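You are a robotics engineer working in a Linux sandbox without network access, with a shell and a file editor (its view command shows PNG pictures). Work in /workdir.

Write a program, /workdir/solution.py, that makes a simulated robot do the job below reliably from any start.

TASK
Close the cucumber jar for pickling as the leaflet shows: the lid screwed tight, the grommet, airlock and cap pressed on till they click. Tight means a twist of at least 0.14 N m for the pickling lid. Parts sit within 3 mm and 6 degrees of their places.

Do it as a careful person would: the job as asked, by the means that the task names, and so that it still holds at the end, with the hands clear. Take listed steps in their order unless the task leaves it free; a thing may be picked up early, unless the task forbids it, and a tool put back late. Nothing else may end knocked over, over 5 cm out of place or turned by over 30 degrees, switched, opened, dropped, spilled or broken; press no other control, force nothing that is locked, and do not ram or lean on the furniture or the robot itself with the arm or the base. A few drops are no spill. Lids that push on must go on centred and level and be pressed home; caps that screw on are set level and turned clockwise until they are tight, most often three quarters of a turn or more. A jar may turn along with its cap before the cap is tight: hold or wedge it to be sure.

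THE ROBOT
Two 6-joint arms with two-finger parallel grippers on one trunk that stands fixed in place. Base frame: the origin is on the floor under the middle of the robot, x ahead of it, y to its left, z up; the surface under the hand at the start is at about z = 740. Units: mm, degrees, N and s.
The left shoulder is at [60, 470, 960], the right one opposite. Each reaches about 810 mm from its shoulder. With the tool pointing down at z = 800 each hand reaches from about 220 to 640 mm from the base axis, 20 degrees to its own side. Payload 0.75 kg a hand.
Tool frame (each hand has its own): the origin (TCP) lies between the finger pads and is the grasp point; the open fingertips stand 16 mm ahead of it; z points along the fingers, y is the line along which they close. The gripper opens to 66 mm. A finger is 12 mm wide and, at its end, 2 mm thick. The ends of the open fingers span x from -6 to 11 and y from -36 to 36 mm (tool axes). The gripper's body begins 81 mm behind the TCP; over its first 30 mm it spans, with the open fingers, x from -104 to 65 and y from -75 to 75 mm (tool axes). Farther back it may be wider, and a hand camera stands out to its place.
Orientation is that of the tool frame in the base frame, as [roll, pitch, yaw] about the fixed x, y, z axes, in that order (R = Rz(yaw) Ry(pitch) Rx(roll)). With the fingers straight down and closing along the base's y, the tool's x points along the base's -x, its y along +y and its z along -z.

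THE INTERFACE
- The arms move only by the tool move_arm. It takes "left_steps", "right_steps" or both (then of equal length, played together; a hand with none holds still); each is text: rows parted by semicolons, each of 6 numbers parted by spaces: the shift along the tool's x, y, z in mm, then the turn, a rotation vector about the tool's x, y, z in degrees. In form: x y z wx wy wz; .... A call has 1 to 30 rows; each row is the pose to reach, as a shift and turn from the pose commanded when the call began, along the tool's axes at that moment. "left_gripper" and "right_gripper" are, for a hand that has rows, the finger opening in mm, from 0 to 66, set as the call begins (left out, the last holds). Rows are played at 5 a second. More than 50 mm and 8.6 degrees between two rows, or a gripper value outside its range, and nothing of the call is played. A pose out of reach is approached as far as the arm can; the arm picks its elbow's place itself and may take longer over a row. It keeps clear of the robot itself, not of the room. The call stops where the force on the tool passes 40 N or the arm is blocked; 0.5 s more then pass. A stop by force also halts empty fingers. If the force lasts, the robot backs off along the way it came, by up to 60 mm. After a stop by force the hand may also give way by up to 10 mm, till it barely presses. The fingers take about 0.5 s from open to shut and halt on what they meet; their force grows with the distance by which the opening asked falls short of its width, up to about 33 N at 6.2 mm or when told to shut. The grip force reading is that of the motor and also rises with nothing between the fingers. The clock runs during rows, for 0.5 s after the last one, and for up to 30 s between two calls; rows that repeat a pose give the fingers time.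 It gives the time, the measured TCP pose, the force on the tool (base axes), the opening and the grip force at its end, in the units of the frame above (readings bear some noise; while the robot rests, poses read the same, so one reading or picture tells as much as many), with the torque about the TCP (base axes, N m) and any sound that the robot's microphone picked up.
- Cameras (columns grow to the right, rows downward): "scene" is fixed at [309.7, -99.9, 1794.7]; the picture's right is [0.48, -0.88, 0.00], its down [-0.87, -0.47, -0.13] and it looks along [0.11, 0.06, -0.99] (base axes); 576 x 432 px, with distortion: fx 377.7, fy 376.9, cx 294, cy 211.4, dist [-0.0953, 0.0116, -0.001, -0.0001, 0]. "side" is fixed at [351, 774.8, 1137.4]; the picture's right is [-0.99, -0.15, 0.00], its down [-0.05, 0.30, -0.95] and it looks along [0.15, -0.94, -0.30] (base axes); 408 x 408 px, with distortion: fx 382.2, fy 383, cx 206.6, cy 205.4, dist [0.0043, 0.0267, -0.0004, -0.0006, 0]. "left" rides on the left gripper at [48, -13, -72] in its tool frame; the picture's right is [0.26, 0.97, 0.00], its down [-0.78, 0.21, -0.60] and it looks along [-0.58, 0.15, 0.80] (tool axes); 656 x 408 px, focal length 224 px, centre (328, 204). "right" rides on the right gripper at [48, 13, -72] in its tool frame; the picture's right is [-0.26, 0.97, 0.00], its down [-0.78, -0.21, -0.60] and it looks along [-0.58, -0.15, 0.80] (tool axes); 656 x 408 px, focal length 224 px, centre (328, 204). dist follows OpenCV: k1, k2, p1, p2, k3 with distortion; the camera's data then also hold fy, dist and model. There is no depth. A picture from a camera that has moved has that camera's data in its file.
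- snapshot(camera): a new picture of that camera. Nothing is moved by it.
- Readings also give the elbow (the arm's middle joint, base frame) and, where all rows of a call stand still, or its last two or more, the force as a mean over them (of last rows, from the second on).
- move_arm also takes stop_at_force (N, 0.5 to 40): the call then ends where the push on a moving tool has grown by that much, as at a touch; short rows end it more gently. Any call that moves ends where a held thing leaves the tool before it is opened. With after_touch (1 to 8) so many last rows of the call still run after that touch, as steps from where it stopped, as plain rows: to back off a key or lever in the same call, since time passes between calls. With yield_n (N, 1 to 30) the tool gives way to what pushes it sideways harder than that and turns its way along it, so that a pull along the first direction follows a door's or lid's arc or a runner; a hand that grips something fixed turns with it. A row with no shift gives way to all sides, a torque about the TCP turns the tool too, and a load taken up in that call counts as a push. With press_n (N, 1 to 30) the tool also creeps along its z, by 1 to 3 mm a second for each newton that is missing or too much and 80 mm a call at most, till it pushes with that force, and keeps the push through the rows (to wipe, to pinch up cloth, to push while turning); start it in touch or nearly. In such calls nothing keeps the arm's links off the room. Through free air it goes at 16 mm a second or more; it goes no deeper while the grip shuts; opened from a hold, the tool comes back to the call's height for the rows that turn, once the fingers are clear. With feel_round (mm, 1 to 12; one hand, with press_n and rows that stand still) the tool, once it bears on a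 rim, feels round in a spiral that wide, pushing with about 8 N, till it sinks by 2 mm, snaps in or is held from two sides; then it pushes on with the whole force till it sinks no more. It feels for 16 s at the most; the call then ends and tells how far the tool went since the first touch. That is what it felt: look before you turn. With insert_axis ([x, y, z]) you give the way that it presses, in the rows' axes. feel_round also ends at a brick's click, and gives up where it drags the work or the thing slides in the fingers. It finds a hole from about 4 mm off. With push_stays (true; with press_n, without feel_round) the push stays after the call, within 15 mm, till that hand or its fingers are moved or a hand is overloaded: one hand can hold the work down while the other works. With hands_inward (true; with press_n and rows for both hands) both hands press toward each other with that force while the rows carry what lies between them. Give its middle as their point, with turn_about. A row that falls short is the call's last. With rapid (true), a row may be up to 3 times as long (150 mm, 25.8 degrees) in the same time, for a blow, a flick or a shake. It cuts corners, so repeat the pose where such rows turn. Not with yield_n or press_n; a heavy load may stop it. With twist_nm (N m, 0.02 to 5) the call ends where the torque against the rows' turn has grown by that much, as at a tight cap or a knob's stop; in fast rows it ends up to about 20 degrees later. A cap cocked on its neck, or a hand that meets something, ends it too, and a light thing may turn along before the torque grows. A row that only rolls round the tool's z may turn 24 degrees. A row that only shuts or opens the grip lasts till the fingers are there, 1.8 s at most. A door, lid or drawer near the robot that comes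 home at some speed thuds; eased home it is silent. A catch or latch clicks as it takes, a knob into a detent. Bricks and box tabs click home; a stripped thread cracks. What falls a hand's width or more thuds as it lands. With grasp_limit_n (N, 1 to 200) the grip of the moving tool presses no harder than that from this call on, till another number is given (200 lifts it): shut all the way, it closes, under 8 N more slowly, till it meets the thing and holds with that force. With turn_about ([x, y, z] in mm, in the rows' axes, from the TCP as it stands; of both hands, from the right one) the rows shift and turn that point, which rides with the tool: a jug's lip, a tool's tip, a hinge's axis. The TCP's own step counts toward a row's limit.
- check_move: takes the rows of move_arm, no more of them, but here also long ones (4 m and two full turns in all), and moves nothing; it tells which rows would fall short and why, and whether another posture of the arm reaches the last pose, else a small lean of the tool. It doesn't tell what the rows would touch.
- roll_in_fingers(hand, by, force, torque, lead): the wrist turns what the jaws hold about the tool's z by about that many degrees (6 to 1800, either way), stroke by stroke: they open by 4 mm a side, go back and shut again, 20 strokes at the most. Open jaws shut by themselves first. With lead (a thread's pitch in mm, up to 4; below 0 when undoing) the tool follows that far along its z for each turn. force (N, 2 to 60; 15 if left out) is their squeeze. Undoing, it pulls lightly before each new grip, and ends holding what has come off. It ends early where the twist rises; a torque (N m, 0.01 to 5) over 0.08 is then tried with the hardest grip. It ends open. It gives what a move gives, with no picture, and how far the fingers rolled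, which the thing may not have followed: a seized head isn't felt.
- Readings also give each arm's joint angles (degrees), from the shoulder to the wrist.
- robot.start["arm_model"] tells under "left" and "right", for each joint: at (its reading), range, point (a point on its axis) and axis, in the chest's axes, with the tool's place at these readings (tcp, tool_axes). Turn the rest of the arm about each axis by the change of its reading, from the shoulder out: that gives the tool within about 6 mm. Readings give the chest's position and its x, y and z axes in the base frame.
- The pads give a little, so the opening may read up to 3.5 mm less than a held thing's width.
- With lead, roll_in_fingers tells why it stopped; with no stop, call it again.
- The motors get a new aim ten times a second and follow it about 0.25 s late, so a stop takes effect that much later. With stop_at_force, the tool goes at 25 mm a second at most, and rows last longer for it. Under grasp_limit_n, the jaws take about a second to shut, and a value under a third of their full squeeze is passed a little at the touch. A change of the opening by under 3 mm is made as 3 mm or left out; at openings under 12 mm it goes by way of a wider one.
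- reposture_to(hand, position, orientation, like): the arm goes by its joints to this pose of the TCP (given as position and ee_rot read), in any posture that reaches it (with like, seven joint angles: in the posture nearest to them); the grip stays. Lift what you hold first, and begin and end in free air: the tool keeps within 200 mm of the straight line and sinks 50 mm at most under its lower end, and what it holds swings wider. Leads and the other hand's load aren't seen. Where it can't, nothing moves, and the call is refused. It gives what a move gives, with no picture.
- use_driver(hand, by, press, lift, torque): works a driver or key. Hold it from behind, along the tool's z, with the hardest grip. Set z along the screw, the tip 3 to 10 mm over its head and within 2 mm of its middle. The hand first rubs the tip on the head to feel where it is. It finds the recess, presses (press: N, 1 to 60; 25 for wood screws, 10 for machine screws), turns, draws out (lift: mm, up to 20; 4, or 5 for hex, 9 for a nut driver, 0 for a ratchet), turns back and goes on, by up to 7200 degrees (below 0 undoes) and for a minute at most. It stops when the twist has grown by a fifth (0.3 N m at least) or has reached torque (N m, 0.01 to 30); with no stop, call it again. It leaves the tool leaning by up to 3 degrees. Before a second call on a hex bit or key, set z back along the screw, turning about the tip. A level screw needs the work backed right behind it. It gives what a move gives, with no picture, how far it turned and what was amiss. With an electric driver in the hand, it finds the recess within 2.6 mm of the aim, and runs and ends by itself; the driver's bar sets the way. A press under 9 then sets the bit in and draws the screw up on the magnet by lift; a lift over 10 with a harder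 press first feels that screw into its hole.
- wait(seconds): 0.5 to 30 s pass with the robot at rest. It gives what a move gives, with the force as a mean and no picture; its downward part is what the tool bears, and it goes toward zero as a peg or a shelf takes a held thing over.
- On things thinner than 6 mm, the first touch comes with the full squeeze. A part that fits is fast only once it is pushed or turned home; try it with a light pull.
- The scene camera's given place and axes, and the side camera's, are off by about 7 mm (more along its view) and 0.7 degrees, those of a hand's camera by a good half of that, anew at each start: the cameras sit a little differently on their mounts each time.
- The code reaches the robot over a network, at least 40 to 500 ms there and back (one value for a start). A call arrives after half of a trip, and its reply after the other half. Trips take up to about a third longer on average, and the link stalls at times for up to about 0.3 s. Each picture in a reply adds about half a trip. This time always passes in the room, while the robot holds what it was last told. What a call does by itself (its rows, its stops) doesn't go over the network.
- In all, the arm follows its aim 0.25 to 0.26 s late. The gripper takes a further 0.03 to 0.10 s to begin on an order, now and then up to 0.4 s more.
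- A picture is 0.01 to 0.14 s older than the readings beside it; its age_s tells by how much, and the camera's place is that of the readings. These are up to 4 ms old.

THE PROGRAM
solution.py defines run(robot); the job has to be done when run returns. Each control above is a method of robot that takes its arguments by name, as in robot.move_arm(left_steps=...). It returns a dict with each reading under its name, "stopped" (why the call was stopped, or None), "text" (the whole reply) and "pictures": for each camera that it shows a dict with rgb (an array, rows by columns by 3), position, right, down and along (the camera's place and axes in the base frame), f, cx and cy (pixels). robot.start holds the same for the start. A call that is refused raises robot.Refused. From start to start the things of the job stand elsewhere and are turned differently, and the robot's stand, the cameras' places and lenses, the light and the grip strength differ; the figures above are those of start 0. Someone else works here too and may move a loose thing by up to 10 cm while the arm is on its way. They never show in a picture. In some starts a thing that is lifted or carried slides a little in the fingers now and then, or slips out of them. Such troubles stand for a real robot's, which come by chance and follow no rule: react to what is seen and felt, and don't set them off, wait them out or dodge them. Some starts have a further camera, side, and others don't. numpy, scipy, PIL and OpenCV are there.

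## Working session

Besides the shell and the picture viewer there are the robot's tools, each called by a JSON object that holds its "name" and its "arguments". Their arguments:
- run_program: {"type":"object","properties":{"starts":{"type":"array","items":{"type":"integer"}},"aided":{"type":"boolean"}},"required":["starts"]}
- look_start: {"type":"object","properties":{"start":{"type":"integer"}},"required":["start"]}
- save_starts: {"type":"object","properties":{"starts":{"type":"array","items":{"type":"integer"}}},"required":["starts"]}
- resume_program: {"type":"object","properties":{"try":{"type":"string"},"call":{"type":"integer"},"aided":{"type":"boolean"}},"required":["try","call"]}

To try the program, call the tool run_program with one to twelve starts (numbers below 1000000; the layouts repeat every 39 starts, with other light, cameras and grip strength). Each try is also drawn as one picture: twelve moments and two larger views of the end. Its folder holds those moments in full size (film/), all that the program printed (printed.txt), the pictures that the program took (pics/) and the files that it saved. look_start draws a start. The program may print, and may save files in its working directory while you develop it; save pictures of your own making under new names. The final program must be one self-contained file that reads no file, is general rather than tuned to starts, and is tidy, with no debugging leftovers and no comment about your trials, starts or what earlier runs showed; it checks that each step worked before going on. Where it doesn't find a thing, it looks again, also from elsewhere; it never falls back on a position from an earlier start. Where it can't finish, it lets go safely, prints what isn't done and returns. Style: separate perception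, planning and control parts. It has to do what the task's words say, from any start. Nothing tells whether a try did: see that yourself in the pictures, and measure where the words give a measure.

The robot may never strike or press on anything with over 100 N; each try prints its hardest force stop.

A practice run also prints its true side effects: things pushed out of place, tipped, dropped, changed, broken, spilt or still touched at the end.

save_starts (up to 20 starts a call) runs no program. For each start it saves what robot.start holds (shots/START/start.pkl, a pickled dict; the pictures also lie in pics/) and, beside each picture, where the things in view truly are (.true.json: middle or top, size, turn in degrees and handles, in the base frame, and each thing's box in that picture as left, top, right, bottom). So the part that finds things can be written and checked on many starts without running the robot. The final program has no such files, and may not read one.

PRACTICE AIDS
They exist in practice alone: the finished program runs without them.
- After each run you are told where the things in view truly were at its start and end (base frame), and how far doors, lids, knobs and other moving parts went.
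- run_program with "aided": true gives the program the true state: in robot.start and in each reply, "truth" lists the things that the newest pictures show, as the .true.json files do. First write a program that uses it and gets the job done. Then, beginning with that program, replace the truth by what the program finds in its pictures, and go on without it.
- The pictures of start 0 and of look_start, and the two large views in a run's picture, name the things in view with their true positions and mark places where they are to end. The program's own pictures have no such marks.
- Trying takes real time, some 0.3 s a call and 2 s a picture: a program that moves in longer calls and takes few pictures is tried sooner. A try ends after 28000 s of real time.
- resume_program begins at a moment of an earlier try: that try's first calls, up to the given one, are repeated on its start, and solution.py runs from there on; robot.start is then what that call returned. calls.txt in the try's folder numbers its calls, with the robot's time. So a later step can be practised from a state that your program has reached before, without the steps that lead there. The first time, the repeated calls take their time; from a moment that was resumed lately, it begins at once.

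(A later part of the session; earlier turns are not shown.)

```bash
cd /workdir && wc -l solution.py && md5sum solution.py && ls
```

```text
2386 solution.py
e405e712055138ec40f2dfcf2f0745b0  solution.py
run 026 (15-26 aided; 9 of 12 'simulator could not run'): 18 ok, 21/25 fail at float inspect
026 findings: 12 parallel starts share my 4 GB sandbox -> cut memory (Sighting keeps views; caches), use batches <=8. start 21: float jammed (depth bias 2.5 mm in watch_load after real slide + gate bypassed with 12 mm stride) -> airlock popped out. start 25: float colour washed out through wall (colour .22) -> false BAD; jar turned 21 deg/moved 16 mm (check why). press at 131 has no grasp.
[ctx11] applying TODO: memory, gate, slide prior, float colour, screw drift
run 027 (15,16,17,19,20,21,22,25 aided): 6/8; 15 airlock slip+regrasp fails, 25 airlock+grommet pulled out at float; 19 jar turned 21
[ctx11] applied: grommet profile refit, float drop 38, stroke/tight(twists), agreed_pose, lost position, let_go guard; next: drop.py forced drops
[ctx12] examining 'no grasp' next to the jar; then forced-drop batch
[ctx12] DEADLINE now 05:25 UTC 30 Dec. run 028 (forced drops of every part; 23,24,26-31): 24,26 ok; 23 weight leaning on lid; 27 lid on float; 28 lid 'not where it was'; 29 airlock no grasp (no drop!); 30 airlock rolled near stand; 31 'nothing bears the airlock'
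dev
fits
pics
runs
shots
solution.py
start0
v
```

{"name": "run_program", "arguments": {"starts": [200,201,202,203,204,205,206,207]}}

```text
start 200: the program ran to its end; ended at 602 s after 384 calls; force stops 0; side effects: none; picture: runs/053_start200/film.png
truly, at the start (base frame, mm): cucumber jar middle [336.0, -29.0, 822.0], turned -116.0 degrees; pickle press middle [465.0, -35.0, 759.0], turned -149.0 degrees; pickling weight middle [266.0, 161.0, 757.0], turned 54.0 degrees; airlock float middle [235.0, -264.0, 761.0], turned 33.0 degrees; pickling lid middle [450.0, 125.0, 758.0], turned -176.0 degrees; grommet middle [296.0, -394.0, 748.0], turned -167.0 degrees; airlock middle [514.0, -332.0, 757.0], turned 47.0 degrees; airlock cap middle [393.0, -392.0, 746.0], turned -19.0 degrees; airlock block middle [400.0, -250.0, 754.0], turned -90.0 degrees; pickling leaflet middle [647.0, -27.0, 873.0], turned -85.0 degrees
truly, at the end (base frame, mm): cucumber jar middle [335.0, -28.0, 822.0], turned -121.0 degrees; pickle press middle [334.0, -29.0, 881.0], turned -145.0 degrees; pickling weight middle [335.0, -28.0, 883.0], turned 49.0 degrees; airlock float middle [335.0, -30.0, 971.0], turned -43.0 degrees; pickling lid middle [335.0, -28.0, 909.0], turned 48.0 degrees; grommet middle [335.0, -28.0, 928.0], turned 129.0 degrees; airlock middle [335.0, -28.0, 962.0], turned 161.0 degrees; airlock cap middle [335.0, -28.0, 1007.0], turned 26.0 degrees; pinwheel middle [330.0, 806.0, 755.0], turned -100.0 degrees; pinwheel middle [250.0, 806.0, 755.0], turned 11.0 degrees
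press: in place
weight: in place
lid: tight, with a twist of 0.65 N m read at the wrist
lid: in place
grommet: the arm did not get there: stopped in row 5 (right hand): the held thing left the tool; the commanded pose is now the measured one
grommet: in place
airlock: in place
float: in place
cap: in place

start 201: the program ran to its end; ended at 534 s after 337 calls; force stops 0; side effects: none; picture: runs/053_start201/film.png
truly, at the start (base frame, mm): cucumber jar middle [423.0, -154.0, 822.0], turned -152.0 degrees; pickle press middle [280.0, 58.0, 759.0], turned -2.0 degrees; pickling weight middle [410.0, 199.0, 757.0], turned 46.0 degrees; airlock float middle [556.0, -112.0, 761.0], turned 36.0 degrees; pickling lid middle [414.0, 39.0, 758.0], turned -93.0 degrees; grommet middle [438.0, -386.0, 748.0], turned 124.0 degrees; airlock middle [282.0, -47.0, 757.0], turned 126.0 degrees; airlock cap middle [333.0, -468.0, 746.0], turned -95.0 degrees; airlock block middle [450.0, -300.0, 754.0], turned -90.0 degrees
truly, at the end (base frame, mm): cucumber jar middle [424.0, -154.0, 822.0], turned -160.0 degrees; pickle press middle [424.0, -154.0, 881.0], turned -36.0 degrees; pickling weight middle [423.0, -153.0, 883.0], turned -3.0 degrees; airlock float middle [422.0, -156.0, 971.0], turned -18.0 degrees; pickling lid middle [424.0, -154.0, 909.0], turned 155.0 degrees; grommet middle [424.0, -154.0, 928.0], turned 175.0 degrees; airlock middle [424.0, -154.0, 962.0], turned -26.0 degrees; airlock cap middle [424.0, -154.0, 1007.0], turned -55.0 degrees; pinwheel middle [300.0, 756.0, 755.0], turned 11.0 degrees; pinwheel middle [380.0, 756.0, 755.0], turned -100.0 degrees; pinwheel middle [460.0, 756.0, 755.0], turned 8.0 degrees
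press: in place
weight: in place
lid: tight, with a twist of 0.68 N m read at the wrist
lid: in place
grommet: in place
airlock: in place
float: the float sits askew
float: in place
cap: in place

start 202: the program ran to its end; ended at 601 s after 383 calls; force stops 0; side effects: none; picture: runs/053_start202/film.png
truly, at the start (base frame, mm): cucumber jar middle [496.0, -53.0, 822.0], turned -79.0 degrees; pickle press middle [263.0, 69.0, 759.0], turned -176.0 degrees; pickling weight middle [309.0, 284.0, 757.0], turned 45.0 degrees; airlock float middle [303.0, -240.0, 761.0], turned -44.0 degrees; pickling lid middle [475.0, 134.0, 758.0], turned 83.0 degrees; grommet middle [244.0, -230.0, 748.0], turned 100.0 degrees; airlock middle [363.0, -47.0, 757.0], turned -117.0 degrees; airlock cap middle [564.0, -324.0, 746.0], turned -13.0 degrees; airlock block middle [450.0, -200.0, 754.0], turned -90.0 degrees
truly, at the end (base frame, mm): cucumber jar middle [495.0, -52.0, 822.0], turned -86.0 degrees; pickle press middle [495.0, -52.0, 881.0], turned 153.0 degrees; pickling weight middle [496.0, -52.0, 883.0], turned -71.0 degrees; airlock float middle [493.0, -52.0, 971.0], turned 46.0 degrees; pickling lid middle [495.0, -52.0, 909.0], turned -108.0 degrees; grommet middle [495.0, -52.0, 928.0], turned 166.0 degrees; airlock middle [495.0, -52.0, 962.0], turned 170.0 degrees; airlock cap middle [495.0, -52.0, 1007.0], turned 37.0 degrees
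press: in place
weight: a pose is out of reach
weight: in place
lid: tight, with a twist of 0.64 N m read at the wrist
lid: in place
grommet: the grommet is not between the fingers
grommet: in place
airlock: in place
float: in place
cap: in place

start 203: the program ran to its end; ended at 476 s after 344 calls; force stops 0; side effects: none; picture: runs/053_start203/film.png
truly, at the start (base frame, mm): cucumber jar middle [360.0, -204.0, 822.0], turned 0.0 degrees; pickle press middle [304.0, -3.0, 759.0], turned 143.0 degrees; pickling weight middle [466.0, -28.0, 757.0], turned 79.0 degrees; airlock float middle [242.0, -221.0, 761.0], turned -93.0 degrees; pickling lid middle [444.0, 150.0, 758.0], turned -113.0 degrees; grommet middle [220.0, -278.0, 748.0], turned -26.0 degrees; airlock middle [248.0, -142.0, 757.0], turned -169.0 degrees; airlock cap middle [357.0, -438.0, 746.0], turned 133.0 degrees; airlock block middle [400.0, -350.0, 754.0], turned -90.0 degrees; pickling leaflet middle [679.0, -50.0, 873.0], turned -103.0 degrees
truly, at the end (base frame, mm): cucumber jar middle [360.0, -204.0, 822.0], turned 0.0 degrees; pickle press middle [361.0, -203.0, 881.0], turned 122.0 degrees; pickling weight middle [361.0, -203.0, 883.0], turned 74.0 degrees; airlock float middle [361.0, -204.0, 971.0], turned -112.0 degrees; pickling lid middle [360.0, -204.0, 909.0], turned 127.0 degrees; grommet middle [360.0, -204.0, 928.0], turned 35.0 degrees; airlock middle [360.0, -204.0, 962.0], turned -132.0 degrees; airlock cap middle [360.0, -204.0, 1006.0], turned 140.0 degrees; pinwheel middle [330.0, 706.0, 755.0], turned -100.0 degrees; pinwheel middle [250.0, 706.0, 755.0], turned 11.0 degrees; pinwheel middle [410.0, 706.0, 755.0], turned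 8.0 degrees; airlock block middle [400.0, -350.0, 754.0], turned -90.0 degrees; baking sheet middle [330.0, 745.0, 744.0], turned -90.0 degrees; pinwheel middle [330.0, 784.0, 755.0], turned 94.0 degrees; pinwheel middle [250.0, 784.0, 755.0], turned -45.0 degrees; pinwheel middle [410.0, 784.0, 755.0], turned -111.0 degrees
press: in place
weight: in place
lid: tight, with a twist of 0.44 N m read at the wrist
lid: in place
grommet: in place
airlock: in place
float: in place
cap: in place

start 204: the program ran to its end; ended at 516 s after 335 calls; force stops 0; side effects: none; picture: runs/053_start204/film.png
truly, at the start (base frame, mm): cucumber jar middle [337.0, -137.0, 822.0], turned -139.0 degrees; pickle press middle [362.0, 14.0, 759.0], turned -112.0 degrees; pickling weight middle [294.0, 165.0, 757.0], turned -97.0 degrees; airlock float middle [515.0, -36.0, 761.0], turned 72.0 degrees; pickling lid middle [443.0, 184.0, 758.0], turned -95.0 degrees; grommet middle [462.0, -65.0, 748.0], turned 57.0 degrees; airlock middle [486.0, -164.0, 757.0], turned 76.0 degrees; airlock cap middle [292.0, -326.0, 746.0], turned -105.0 degrees; airlock block middle [450.0, -250.0, 754.0], turned -90.0 degrees; pickling leaflet middle [715.0, -76.0, 873.0], turned -98.0 degrees
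truly, at the end (base frame, mm): cucumber jar middle [338.0, -138.0, 823.0], turned -140.0 degrees; pickle press middle [336.0, -138.0, 881.0], turned -118.0 degrees; pickling weight middle [336.0, -139.0, 883.0], turned -114.0 degrees; airlock float middle [338.0, -138.0, 971.0], turned 56.0 degrees; pickling lid middle [338.0, -138.0, 909.0], turned 179.0 degrees; grommet middle [338.0, -138.0, 928.0], turned -32.0 degrees; airlock middle [338.0, -138.0, 962.0], turned -39.0 degrees; airlock cap middle [338.0, -138.0, 1007.0], turned -85.0 degrees
press: in place
weight: in place
lid: the lid is not between the fingers
lid: tight, with a twist of 0.30 N m read at the wrist
lid: in place
grommet: in place
airlock: in place
float: in place
cap: in place

start 205: the program ran to its end; ended at 586 s after 385 calls; force stops 0; side effects: none; picture: runs/053_start205/film.png
truly, at the start (base frame, mm): cucumber jar middle [571.0, -78.0, 822.0], turned 169.0 degrees; pickle press middle [552.0, 41.0, 759.0], turned 105.0 degrees; pickling weight middle [349.0, 41.0, 757.0], turned 142.0 degrees; airlock float middle [385.0, -59.0, 761.0], turned 3.0 degrees; pickling lid middle [501.0, 310.0, 758.0], turned -103.0 degrees; grommet middle [473.0, -85.0, 748.0], turned -56.0 degrees; airlock middle [389.0, -144.0, 757.0], turned -56.0 degrees; airlock cap middle [620.0, -212.0, 746.0], turned 92.0 degrees; airlock block middle [500.0, -200.0, 754.0], turned -90.0 degrees
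truly, at the end (base frame, mm): cucumber jar middle [569.0, -73.0, 823.0], turned 162.0 degrees; pickle press middle [569.0, -73.0, 881.0], turned 78.0 degrees; pickling weight middle [568.0, -73.0, 883.0], turned 108.0 degrees; airlock float middle [568.0, -73.0, 971.0], turned -77.0 degrees; pickling lid middle [569.0, -73.0, 909.0], turned 96.0 degrees; grommet middle [569.0, -73.0, 928.0], turned -87.0 degrees; airlock middle [569.0, -73.0, 962.0], turned -72.0 degrees; airlock cap middle [569.0, -73.0, 1007.0], turned 83.0 degrees
press: in place
weight: in place
lid: tight, with a twist of 0.63 N m read at the wrist
lid: in place
grommet: in place
airlock: in place
float: in place
cap: in place

start 206: the program ran to its end; ended at 556 s after 329 calls; force stops 0; side effects: none; picture: runs/053_start206/film.png
truly, at the start (base frame, mm): cucumber jar middle [402.0, 122.0, 822.0], turned 19.0 degrees; pickle press middle [452.0, 319.0, 759.0], turned 84.0 degrees; pickling weight middle [583.0, 283.0, 757.0], turned -75.0 degrees; airlock float middle [491.0, -35.0, 761.0], turned -8.0 degrees; pickling lid middle [612.0, 140.0, 758.0], turned -12.0 degrees; grommet middle [426.0, -301.0, 748.0], turned -141.0 degrees; airlock middle [336.0, -2.0, 757.0], turned 35.0 degrees; airlock cap middle [575.0, -125.0, 746.0], turned 26.0 degrees; airlock block middle [500.0, -200.0, 754.0], turned -90.0 degrees
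truly, at the end (base frame, mm): cucumber jar middle [403.0, 122.0, 823.0], turned 17.0 degrees; pickle press middle [402.0, 123.0, 881.0], turned 56.0 degrees; pickling weight middle [402.0, 123.0, 883.0], turned -102.0 degrees; airlock float middle [402.0, 121.0, 971.0], turned -36.0 degrees; pickling lid middle [403.0, 122.0, 909.0], turned -133.0 degrees; grommet middle [403.0, 122.0, 928.0], turned 47.0 degrees; airlock middle [403.0, 122.0, 962.0], turned 61.0 degrees; airlock cap middle [403.0, 122.0, 1007.0], turned 67.0 degrees
press: in place
weight: in place
lid: tight, with a twist of 0.69 N m read at the wrist
lid: in place
grommet: in place
airlock: in place
float: in place
cap: in place

start 207: the program ran to its end; ended at 469 s after 344 calls; force stops 0; side effects: none; picture: runs/053_start207/film.png
truly, at the start (base frame, mm): cucumber jar middle [386.0, -48.0, 822.0], turned 1.0 degrees; pickle press middle [421.0, 75.0, 759.0], turned 105.0 degrees; pickling weight middle [561.0, 170.0, 757.0], turned -126.0 degrees; airlock float middle [257.0, -129.0, 761.0], turned 89.0 degrees; pickling lid middle [481.0, -200.0, 758.0], turned 90.0 degrees; grommet middle [577.0, -172.0, 748.0], turned 77.0 degrees; airlock middle [335.0, -178.0, 757.0], turned 136.0 degrees; airlock cap middle [525.0, -395.0, 746.0], turned -101.0 degrees; airlock block middle [450.0, -300.0, 754.0], turned -90.0 degrees; pickling leaflet middle [736.0, -51.0, 873.0], turned -92.0 degrees
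truly, at the end (base frame, mm): cucumber jar middle [386.0, -50.0, 823.0], turned -4.0 degrees; pickle press middle [386.0, -49.0, 881.0], turned 87.0 degrees; pickling weight middle [386.0, -50.0, 883.0], turned -156.0 degrees; airlock float middle [385.0, -51.0, 971.0], turned 79.0 degrees; pickling lid middle [386.0, -50.0, 909.0], turned 0.0 degrees; grommet middle [386.0, -50.0, 928.0], turned 97.0 degrees; airlock middle [386.0, -50.0, 962.0], turned -43.0 degrees; airlock cap middle [386.0, -50.0, 1007.0], turned -61.0 degrees; pinwheel middle [300.0, 756.0, 755.0], turned 11.0 degrees; pinwheel middle [380.0, 756.0, 755.0], turned -100.0 degrees; airlock block middle [450.0, -300.0, 754.0], turned -90.0 degrees; pinwheel middle [460.0, 756.0, 755.0], turned 8.0 degrees
press: in place
weight: in place
lid: tight, with a twist of 0.58 N m read at the wrist
lid: in place
grommet: in place
airlock: in place
float: in place
cap: in place
```

```bash
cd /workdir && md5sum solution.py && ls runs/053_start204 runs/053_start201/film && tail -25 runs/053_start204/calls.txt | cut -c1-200
```

```text
e405e712055138ec40f2dfcf2f0745b0  solution.py
runs/053_start201/film:
00_0s.png
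01_21s.png
02_59s.png
03_82s.png
04_108s.png
05_140s.png
06_176s.png
07_219s.png
08_281s.png
09_361s.png
10_448s.png
11_534s.png

runs/053_start204:
calls.txt
film
film.png
pics
printed.txt
solution.py
311 485.0 s move_arm
312 485.5 s snapshot
313 486.9 s move_arm
314 488.2 s move_arm
315 489.3 s move_arm
316 489.8 s snapshot
317 491.7 s move_arm
318 493.0 s move_arm
319 494.6 s move_arm
320 495.6 s move_arm
321 496.7 s move_arm
322 497.8 s move_arm
323 498.8 s move_arm
324 499.9 s move_arm
325 501.4 s move_arm
326 502.9 s move_arm
327 504.3 s move_arm
328 505.8 s move_arm
329 507.1 s move_arm
330 508.3 s move_arm
331 509.9 s move_arm
332 510.4 s snapshot
333 511.9 s move_arm
334 513.3 s move_arm
335 516.3 s move_arm
```

View /workdir/runs/053_start201/film.png

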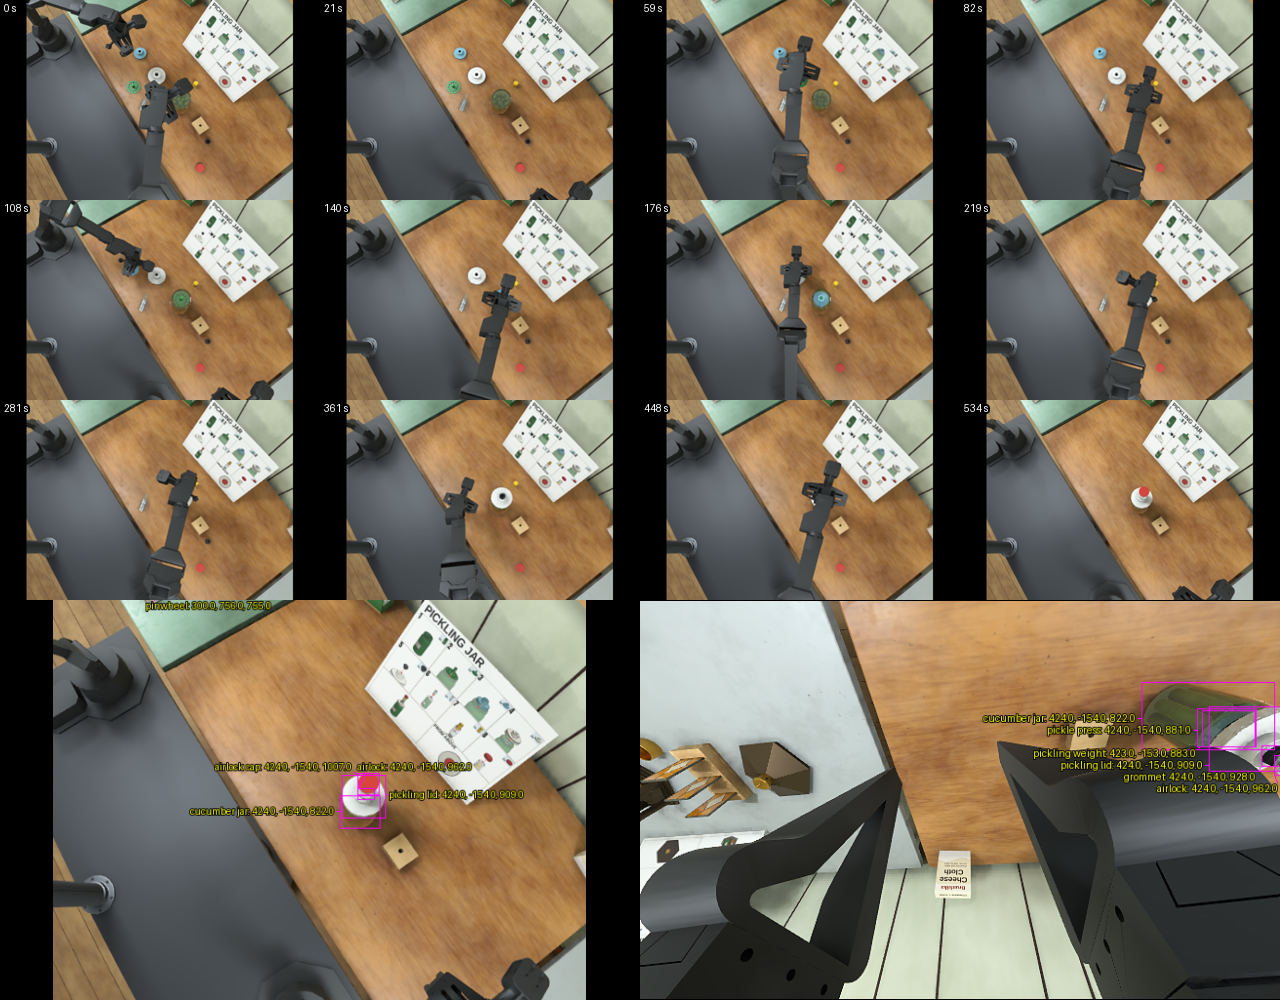

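{"name": "run_program", "arguments": {"starts": [208,209,210,211,212,213,214,215]}}

```text
start 208: the program ran to its end; ended at 476 s after 319 calls; force stops 0; side effects: none; picture: runs/054_start208/film.png
truly, at the start (base frame, mm): cucumber jar middle [534.0, -187.0, 822.0], turned 128.0 degrees; pickle press middle [324.0, 0.0, 759.0], turned 10.0 degrees; pickling weight middle [399.0, 137.0, 757.0], turned 155.0 degrees; airlock float middle [297.0, -234.0, 761.0], turned -123.0 degrees; pickling lid middle [493.0, -18.0, 758.0], turned -85.0 degrees; grommet middle [306.0, -357.0, 748.0], turned -144.0 degrees; airlock middle [384.0, -106.0, 757.0], turned 101.0 degrees; airlock cap middle [467.0, -392.0, 746.0], turned -134.0 degrees; airlock block middle [450.0, -300.0, 754.0], turned -90.0 degrees
truly, at the end (base frame, mm): cucumber jar middle [534.0, -187.0, 823.0], turned 126.0 degrees; pickle press middle [535.0, -186.0, 881.0], turned -26.0 degrees; pickling weight middle [534.0, -186.0, 883.0], turned 121.0 degrees; airlock float middle [532.0, -188.0, 971.0], turned 170.0 degrees; pickling lid middle [534.0, -187.0, 909.0], turned 163.0 degrees; grommet middle [534.0, -187.0, 928.0], turned -144.0 degrees; airlock middle [534.0, -187.0, 962.0], turned -76.0 degrees; airlock cap middle [534.0, -187.0, 1007.0], turned -118.0 degrees
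press: in place
weight: the arm did not get there: stopped in row 4 (left hand): the held thing left the tool; the commanded pose is now the measured one
weight: the weight is not where it was
weight: in place
lid: tight, with a twist of 0.60 N m read at the wrist
lid: in place
grommet: in place
airlock: in place
float: in place
cap: in place

start 209: the program ran to its end; ended at 478 s after 320 calls; force stops 0; side effects: none; picture: runs/054_start209/film.png
truly, at the start (base frame, mm): cucumber jar middle [338.0, 18.0, 822.0], turned -159.0 degrees; pickle press middle [256.0, 306.0, 759.0], turned 105.0 degrees; pickling weight middle [538.0, 88.0, 757.0], turned 120.0 degrees; airlock float middle [464.0, -89.0, 761.0], turned 36.0 degrees; pickling lid middle [386.0, 167.0, 758.0], turned -178.0 degrees; grommet middle [522.0, -199.0, 748.0], turned 174.0 degrees; airlock middle [372.0, -121.0, 757.0], turned -173.0 degrees; airlock cap middle [247.0, -285.0, 746.0], turned 47.0 degrees; airlock block middle [450.0, -200.0, 754.0], turned -90.0 degrees; pickling leaflet middle [704.0, -53.0, 873.0], turned -90.0 degrees
truly, at the end (base frame, mm): cucumber jar middle [338.0, 17.0, 822.0], turned -169.0 degrees; pickle press middle [337.0, 18.0, 881.0], turned 77.0 degrees; pickling weight middle [337.0, 19.0, 883.0], turned 90.0 degrees; airlock float middle [337.0, 16.0, 971.0], turned 46.0 degrees; pickling lid middle [338.0, 17.0, 909.0], turned 51.0 degrees; grommet middle [338.0, 17.0, 928.0], turned 38.0 degrees; airlock middle [338.0, 17.0, 962.0], turned 171.0 degrees; airlock cap middle [338.0, 17.0, 1007.0], turned -80.0 degrees
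press: in place
weight: in place
lid: tight, with a twist of 0.63 N m read at the wrist
lid: in place
grommet: in place
airlock: in place
float: in place
cap: in place

start 210: the program ran to its end; ended at 482 s after 323 calls; force stops 0; side effects: none; picture: runs/054_start210/film.png
truly, at the start (base frame, mm): cucumber jar middle [346.0, -51.0, 822.0], turned 145.0 degrees; pickle press middle [511.0, 351.0, 759.0], turned -81.0 degrees; pickling weight middle [371.0, 366.0, 757.0], turned -134.0 degrees; airlock float middle [473.0, -62.0, 761.0], turned -148.0 degrees; pickling lid middle [563.0, 122.0, 758.0], turned -151.0 degrees; grommet middle [369.0, 76.0, 748.0], turned -37.0 degrees; airlock middle [562.0, -361.0, 757.0], turned -12.0 degrees; airlock cap middle [357.0, -378.0, 746.0], turned -23.0 degrees; airlock block middle [500.0, -150.0, 754.0], turned -90.0 degrees
truly, at the end (base frame, mm): cucumber jar middle [346.0, -53.0, 822.0], turned 141.0 degrees; pickle press middle [347.0, -52.0, 881.0], turned -143.0 degrees; pickling weight middle [347.0, -52.0, 883.0], turned -135.0 degrees; airlock float middle [348.0, -51.0, 971.0], turned -138.0 degrees; pickling lid middle [346.0, -53.0, 909.0], turned 76.0 degrees; grommet middle [346.0, -53.0, 928.0], turned -41.0 degrees; airlock middle [346.0, -53.0, 962.0], turned 158.0 degrees; airlock cap middle [346.0, -53.0, 1007.0], turned 19.0 degrees
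press: the press is not where it was
press: in place
weight: in place
lid: tight, with a twist of 0.72 N m read at the wrist
lid: in place
grommet: in place
airlock: in place
float: in place
cap: in place

start 211: the program ran to its end; ended at 784 s after 396 calls; force stops 0; side effects: none; picture: runs/054_start211/film.png
truly, at the start (base frame, mm): cucumber jar middle [238.0, -20.0, 822.0], turned 137.0 degrees; pickle press middle [307.0, -182.0, 759.0], turned 17.0 degrees; pickling weight middle [377.0, 169.0, 757.0], turned 86.0 degrees; airlock float middle [513.0, -253.0, 761.0], turned -60.0 degrees; pickling lid middle [494.0, -98.0, 758.0], turned -114.0 degrees; grommet middle [203.0, -198.0, 748.0], turned 81.0 degrees; airlock middle [340.0, -434.0, 757.0], turned -130.0 degrees; airlock cap middle [366.0, -334.0, 746.0], turned 67.0 degrees; airlock block middle [400.0, -250.0, 754.0], turned -90.0 degrees; pickling leaflet middle [696.0, -96.0, 873.0], turned -89.0 degrees
truly, at the end (base frame, mm): cucumber jar middle [238.0, -20.0, 823.0], turned 137.0 degrees; pickle press middle [239.0, -20.0, 881.0], turned 42.0 degrees; pickling weight middle [240.0, -20.0, 883.0], turned 58.0 degrees; airlock float middle [238.0, -20.0, 971.0], turned -14.0 degrees; pickling lid middle [238.0, -20.0, 909.0], turned -174.0 degrees; grommet middle [238.0, -20.0, 928.0], turned -45.0 degrees; airlock middle [238.0, -20.0, 962.0], turned -165.0 degrees; airlock cap middle [238.0, -20.0, 1007.0], turned 92.0 degrees; pinwheel middle [330.0, 806.0, 755.0], turned -100.0 degrees
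press: the press is not where it was
press: in place
weight: in place
lid: tight, with a twist of 0.65 N m read at the wrist
lid: in place
grommet: in place
airlock: the arm did not get there: stopped in row 3 (right hand): the held thing left the tool; the commanded pose is now the measured one
airlock: no grasp brings the airlock to the jar
airlock: no grasp brings the airlock to the jar
airlock: no grasp brings the airlock to the jar
airlock: no grasp brings the airlock to the jar
airlock: no grasp brings the airlock to the jar
airlock: no grasp brings the airlock to the jar
airlock: in place
float: in place
cap: in place

start 212: the program ran to its end; ended at 493 s after 314 calls; force stops 0; side effects: none; picture: runs/054_start212/film.png
truly, at the start (base frame, mm): cucumber jar middle [360.0, -140.0, 822.0], turned 70.0 degrees; pickle press middle [322.0, -275.0, 759.0], turned -79.0 degrees; pickling weight middle [385.0, 85.0, 757.0], turned 113.0 degrees; airlock float middle [544.0, -178.0, 761.0], turned 108.0 degrees; pickling lid middle [505.0, -75.0, 758.0], turned 42.0 degrees; grommet middle [574.0, -412.0, 748.0], turned 140.0 degrees; airlock middle [476.0, -267.0, 757.0], turned -118.0 degrees; airlock cap middle [291.0, -386.0, 746.0], turned -120.0 degrees; airlock block middle [450.0, -350.0, 754.0], turned -90.0 degrees
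truly, at the end (base frame, mm): cucumber jar middle [360.0, -140.0, 823.0], turned 70.0 degrees; pickle press middle [359.0, -141.0, 881.0], turned -64.0 degrees; pickling weight middle [361.0, -141.0, 883.0], turned 102.0 degrees; airlock float middle [360.0, -141.0, 971.0], turned 124.0 degrees; pickling lid middle [360.0, -140.0, 909.0], turned -57.0 degrees; grommet middle [360.0, -140.0, 928.0], turned -180.0 degrees; airlock middle [360.0, -140.0, 962.0], turned -2.0 degrees; airlock cap middle [360.0, -140.0, 1007.0], turned -90.0 degrees; pinwheel middle [300.0, 706.0, 755.0], turned 11.0 degrees; pinwheel middle [380.0, 706.0, 755.0], turned -100.0 degrees; pinwheel middle [460.0, 706.0, 755.0], turned 8.0 degrees; airlock block middle [450.0, -350.0, 754.0], turned -90.0 degrees; baking sheet middle [380.0, 745.0, 744.0], turned -90.0 degrees; pinwheel middle [300.0, 784.0, 755.0], turned -45.0 degrees; pinwheel middle [380.0, 784.0, 755.0], turned 94.0 degrees
press: in place
weight: in place
lid: tight, with a twist of 0.51 N m read at the wrist
lid: in place
grommet: in place
airlock: in place
float: in place
cap: in place

start 213: the program ran to its end; ended at 486 s after 328 calls; force stops 0; side effects: none; picture: runs/054_start213/film.png
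truly, at the start (base frame, mm): cucumber jar middle [335.0, -132.0, 822.0], turned 168.0 degrees; pickle press middle [335.0, 268.0, 759.0], turned 107.0 degrees; pickling weight middle [292.0, 129.0, 757.0], turned 132.0 degrees; airlock float middle [298.0, -251.0, 761.0], turned -55.0 degrees; pickling lid middle [406.0, 111.0, 758.0], turned -84.0 degrees; grommet middle [300.0, 36.0, 748.0], turned -20.0 degrees; airlock middle [425.0, -392.0, 757.0], turned -123.0 degrees; airlock cap middle [417.0, -481.0, 746.0], turned -2.0 degrees; pickling leaflet middle [621.0, -46.0, 873.0], turned -91.0 degrees; airlock block middle [400.0, -250.0, 754.0], turned -90.0 degrees
truly, at the end (base frame, mm): cucumber jar middle [334.0, -132.0, 822.0], turned 161.0 degrees; pickle press middle [334.0, -131.0, 881.0], turned 76.0 degrees; pickling weight middle [333.0, -132.0, 883.0], turned 111.0 degrees; airlock float middle [334.0, -131.0, 971.0], turned -29.0 degrees; pickling lid middle [334.0, -132.0, 909.0], turned 169.0 degrees; grommet middle [334.0, -132.0, 928.0], turned 29.0 degrees; airlock middle [334.0, -132.0, 962.0], turned -118.0 degrees; airlock cap middle [334.0, -132.0, 1007.0], turned 43.0 degrees
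press: in place
weight: in place
lid: tight, with a twist of 0.62 N m read at the wrist
lid: in place
grommet: the arm did not get there: stopped in row 3 (right hand): the held thing left the tool; the commanded pose is now the measured one
grommet: in place
airlock: in place
float: the float sits askew
float: in place
cap: in place

start 214: the program ran to its end; ended at 492 s after 318 calls; force stops 0; side effects: none; picture: runs/054_start214/film.png
truly, at the start (base frame, mm): cucumber jar middle [487.0, -190.0, 822.0], turned -77.0 degrees; pickle press middle [293.0, 35.0, 759.0], turned -71.0 degrees; pickling weight middle [409.0, 195.0, 757.0], turned 152.0 degrees; airlock float middle [340.0, -486.0, 761.0], turned 114.0 degrees; pickling lid middle [429.0, 17.0, 758.0], turned -13.0 degrees; grommet middle [333.0, -195.0, 748.0], turned 48.0 degrees; airlock middle [285.0, -109.0, 757.0], turned -136.0 degrees; airlock cap middle [365.0, -402.0, 746.0], turned -126.0 degrees; airlock block middle [450.0, -350.0, 754.0], turned -90.0 degrees
truly, at the end (base frame, mm): cucumber jar middle [487.0, -190.0, 822.0], turned -78.0 degrees; pickle press middle [488.0, -190.0, 881.0], turned -106.0 degrees; pickling weight middle [487.0, -190.0, 883.0], turned 100.0 degrees; airlock float middle [488.0, -188.0, 971.0], turned 155.0 degrees; pickling lid middle [487.0, -190.0, 909.0], turned -140.0 degrees; grommet middle [487.0, -190.0, 928.0], turned 76.0 degrees; airlock middle [487.0, -190.0, 962.0], turned -149.0 degrees; airlock cap middle [487.0, -190.0, 1006.0], turned -107.0 degrees; pinwheel middle [300.0, 706.0, 755.0], turned 11.0 degrees; pinwheel middle [380.0, 706.0, 755.0], turned -100.0 degrees; pinwheel middle [460.0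, 706.0, 755.0], turned 8.0 degrees; baking sheet middle [380.0, 745.0, 744.0], turned -90.0 degrees; pinwheel middle [300.0, 784.0, 755.0], turned -45.0 degrees; airlock block middle [450.0, -350.0, 754.0], turned -90.0 degrees; pinwheel middle [380.0, 784.0, 755.0], turned 94.0 degrees
press: in place
weight: in place
lid: tight, with a twist of 0.61 N m read at the wrist
lid: in place
grommet: in place
airlock: in place
float: in place
cap: in place

start 215: the program ran to its end; ended at 438 s after 315 calls; force stops 0; side effects: none; picture: runs/054_start215/film.png
truly, at the start (base frame, mm): cucumber jar middle [449.0, -92.0, 822.0], turned 1.0 degrees; pickle press middle [329.0, 14.0, 759.0], turned -90.0 degrees; pickling weight middle [342.0, 157.0, 757.0], turned -172.0 degrees; airlock float middle [369.0, -307.0, 761.0], turned -23.0 degrees; pickling lid middle [471.0, 42.0, 758.0], turned -109.0 degrees; grommet middle [261.0, -311.0, 748.0], turned -17.0 degrees; airlock middle [334.0, -177.0, 757.0], turned -173.0 degrees; airlock cap middle [501.0, -282.0, 746.0], turned -6.0 degrees; airlock block middle [450.0, -200.0, 754.0], turned -90.0 degrees
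truly, at the end (base frame, mm): cucumber jar middle [448.0, -93.0, 823.0], turned -5.0 degrees; pickle press middle [450.0, -92.0, 881.0], turned -111.0 degrees; pickling weight middle [449.0, -92.0, 883.0], turned 143.0 degrees; airlock float middle [449.0, -92.0, 971.0], turned -42.0 degrees; pickling lid middle [448.0, -93.0, 909.0], turned 116.0 degrees; grommet middle [448.0, -93.0, 928.0], turned -18.0 degrees; airlock middle [448.0, -93.0, 962.0], turned -104.0 degrees; airlock cap middle [448.0, -93.0, 1007.0], turned 9.0 degrees
press: in place
weight: in place
lid: tight, with a twist of 0.62 N m read at the wrist
lid: in place
grommet: in place
airlock: in place
float: in place
cap: in place
```

```bash
cd /workdir && cp solution.py dev/solution_e405e712.py && ls dev dev/src && wc -l dev/src/* && cat dev/ed.py
```

```text
dev:
act.py
ba.py
base0.py
build.py
ck.py
col.py
col2.py
dbg.py
drop.py
ed.py
exp.py
exp_servo.py
exp_survey.py
fing.py
kin.py
kin2.py
load.py
meas.py
mock.py
mont.py
pm.py
pnp.py
rec.py
replay.py
rig0.pkl
sol.py
sol_020.py
sol_021.py
sol_026.py
sol_028.py
sol_029.py
sol_030.py
sol_031.py
solution_e405e712.py
src
src_ctx10
src_ctx11
src_ctx13
src_ctx14
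src_ctx5
src_ctx9
src_final1
src_run020
src_run021
stiff.py
summ.py
t_bias.py
t_end.py
t_entry.py
t_expo.py
t_fall.py
t_fing.py
t_fits.py
t_float.py
t_grom.py
t_hold.py
t_ident.py
t_jar.py
t_joint.py
t_k.py
t_mem.py
t_plan.py
t_prof.py
t_prof2.py
t_rings.py
t_rings2.py
t_rings3.py
t_slide.py
t_snd.py
t_stand.py
t_stat.py
t_stem.py
t_survey.py
t_tr.py
t_twist.py
t_veil.py
t_world.py
tr.py
vis0.py
x45.py
x74.py
x89.py

dev/src:
10_geometry.py
15_parts.py
20_perception.py
25_world.py
30_planning.py
40_control.py
45_skills.py
50_job.py
   122 dev/src/10_geometry.py
   113 dev/src/15_parts.py
   577 dev/src/20_perception.py
   223 dev/src/25_world.py
   369 dev/src/30_planning.py
   199 dev/src/40_control.py
   365 dev/src/45_skills.py
   406 dev/src/50_job.py
  2374 total
def sub(path,old,new):
    path=path if '/' in path else {'G':'dev/src/10_geometry.py','T':'dev/src/15_parts.py','P':'dev/src/20_perception.py','W':'dev/src/25_world.py','L':'dev/src/30_planning.py','C':'dev/src/40_control.py','S':'dev/src/45_skills.py','J':'dev/src/50_job.py'}[path]
    s=open(path).read(); assert s.count(old)==1,(path,s.count(old),old[:70]); open(path,'w').write(s.replace(old,new))
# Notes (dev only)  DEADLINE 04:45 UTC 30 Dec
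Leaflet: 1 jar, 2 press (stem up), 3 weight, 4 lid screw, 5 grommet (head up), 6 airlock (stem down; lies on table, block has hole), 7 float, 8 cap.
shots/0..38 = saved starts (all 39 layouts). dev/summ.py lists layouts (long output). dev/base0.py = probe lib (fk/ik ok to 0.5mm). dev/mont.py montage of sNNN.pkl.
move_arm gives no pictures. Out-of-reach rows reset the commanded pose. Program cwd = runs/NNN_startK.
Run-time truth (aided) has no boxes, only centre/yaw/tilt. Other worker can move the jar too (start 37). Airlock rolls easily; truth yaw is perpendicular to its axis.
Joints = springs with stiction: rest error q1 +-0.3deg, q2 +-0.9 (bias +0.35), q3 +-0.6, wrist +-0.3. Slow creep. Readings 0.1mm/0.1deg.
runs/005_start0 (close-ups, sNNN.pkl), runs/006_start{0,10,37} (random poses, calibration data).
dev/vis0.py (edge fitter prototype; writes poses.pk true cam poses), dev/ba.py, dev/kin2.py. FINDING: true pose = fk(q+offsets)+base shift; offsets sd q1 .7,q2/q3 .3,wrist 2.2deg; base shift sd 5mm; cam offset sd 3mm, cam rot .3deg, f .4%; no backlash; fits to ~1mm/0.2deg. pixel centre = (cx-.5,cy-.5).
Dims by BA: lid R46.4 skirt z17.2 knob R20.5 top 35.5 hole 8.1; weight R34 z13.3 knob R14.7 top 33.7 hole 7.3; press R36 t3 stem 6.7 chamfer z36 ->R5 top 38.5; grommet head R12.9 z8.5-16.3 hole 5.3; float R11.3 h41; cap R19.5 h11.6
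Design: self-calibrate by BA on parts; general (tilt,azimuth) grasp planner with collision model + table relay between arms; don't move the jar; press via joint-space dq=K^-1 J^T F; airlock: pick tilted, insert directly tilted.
runs/008_start0: s0-4 finger openings 66,50,34,18,0; s5-9 side views lid,weight,grommet,press,airlock; s10-19 gripper; s20-22 jar; s23 airlock. Stiffness Nm/rad ~ q1 86,q2 265,q3 120-150,q5 100 (dev/stiff.py). Plain Cartesian push gives 40-100% lateral force. Wrist singular near tilt 45 at table height (use |q4|<=90 branch).
```

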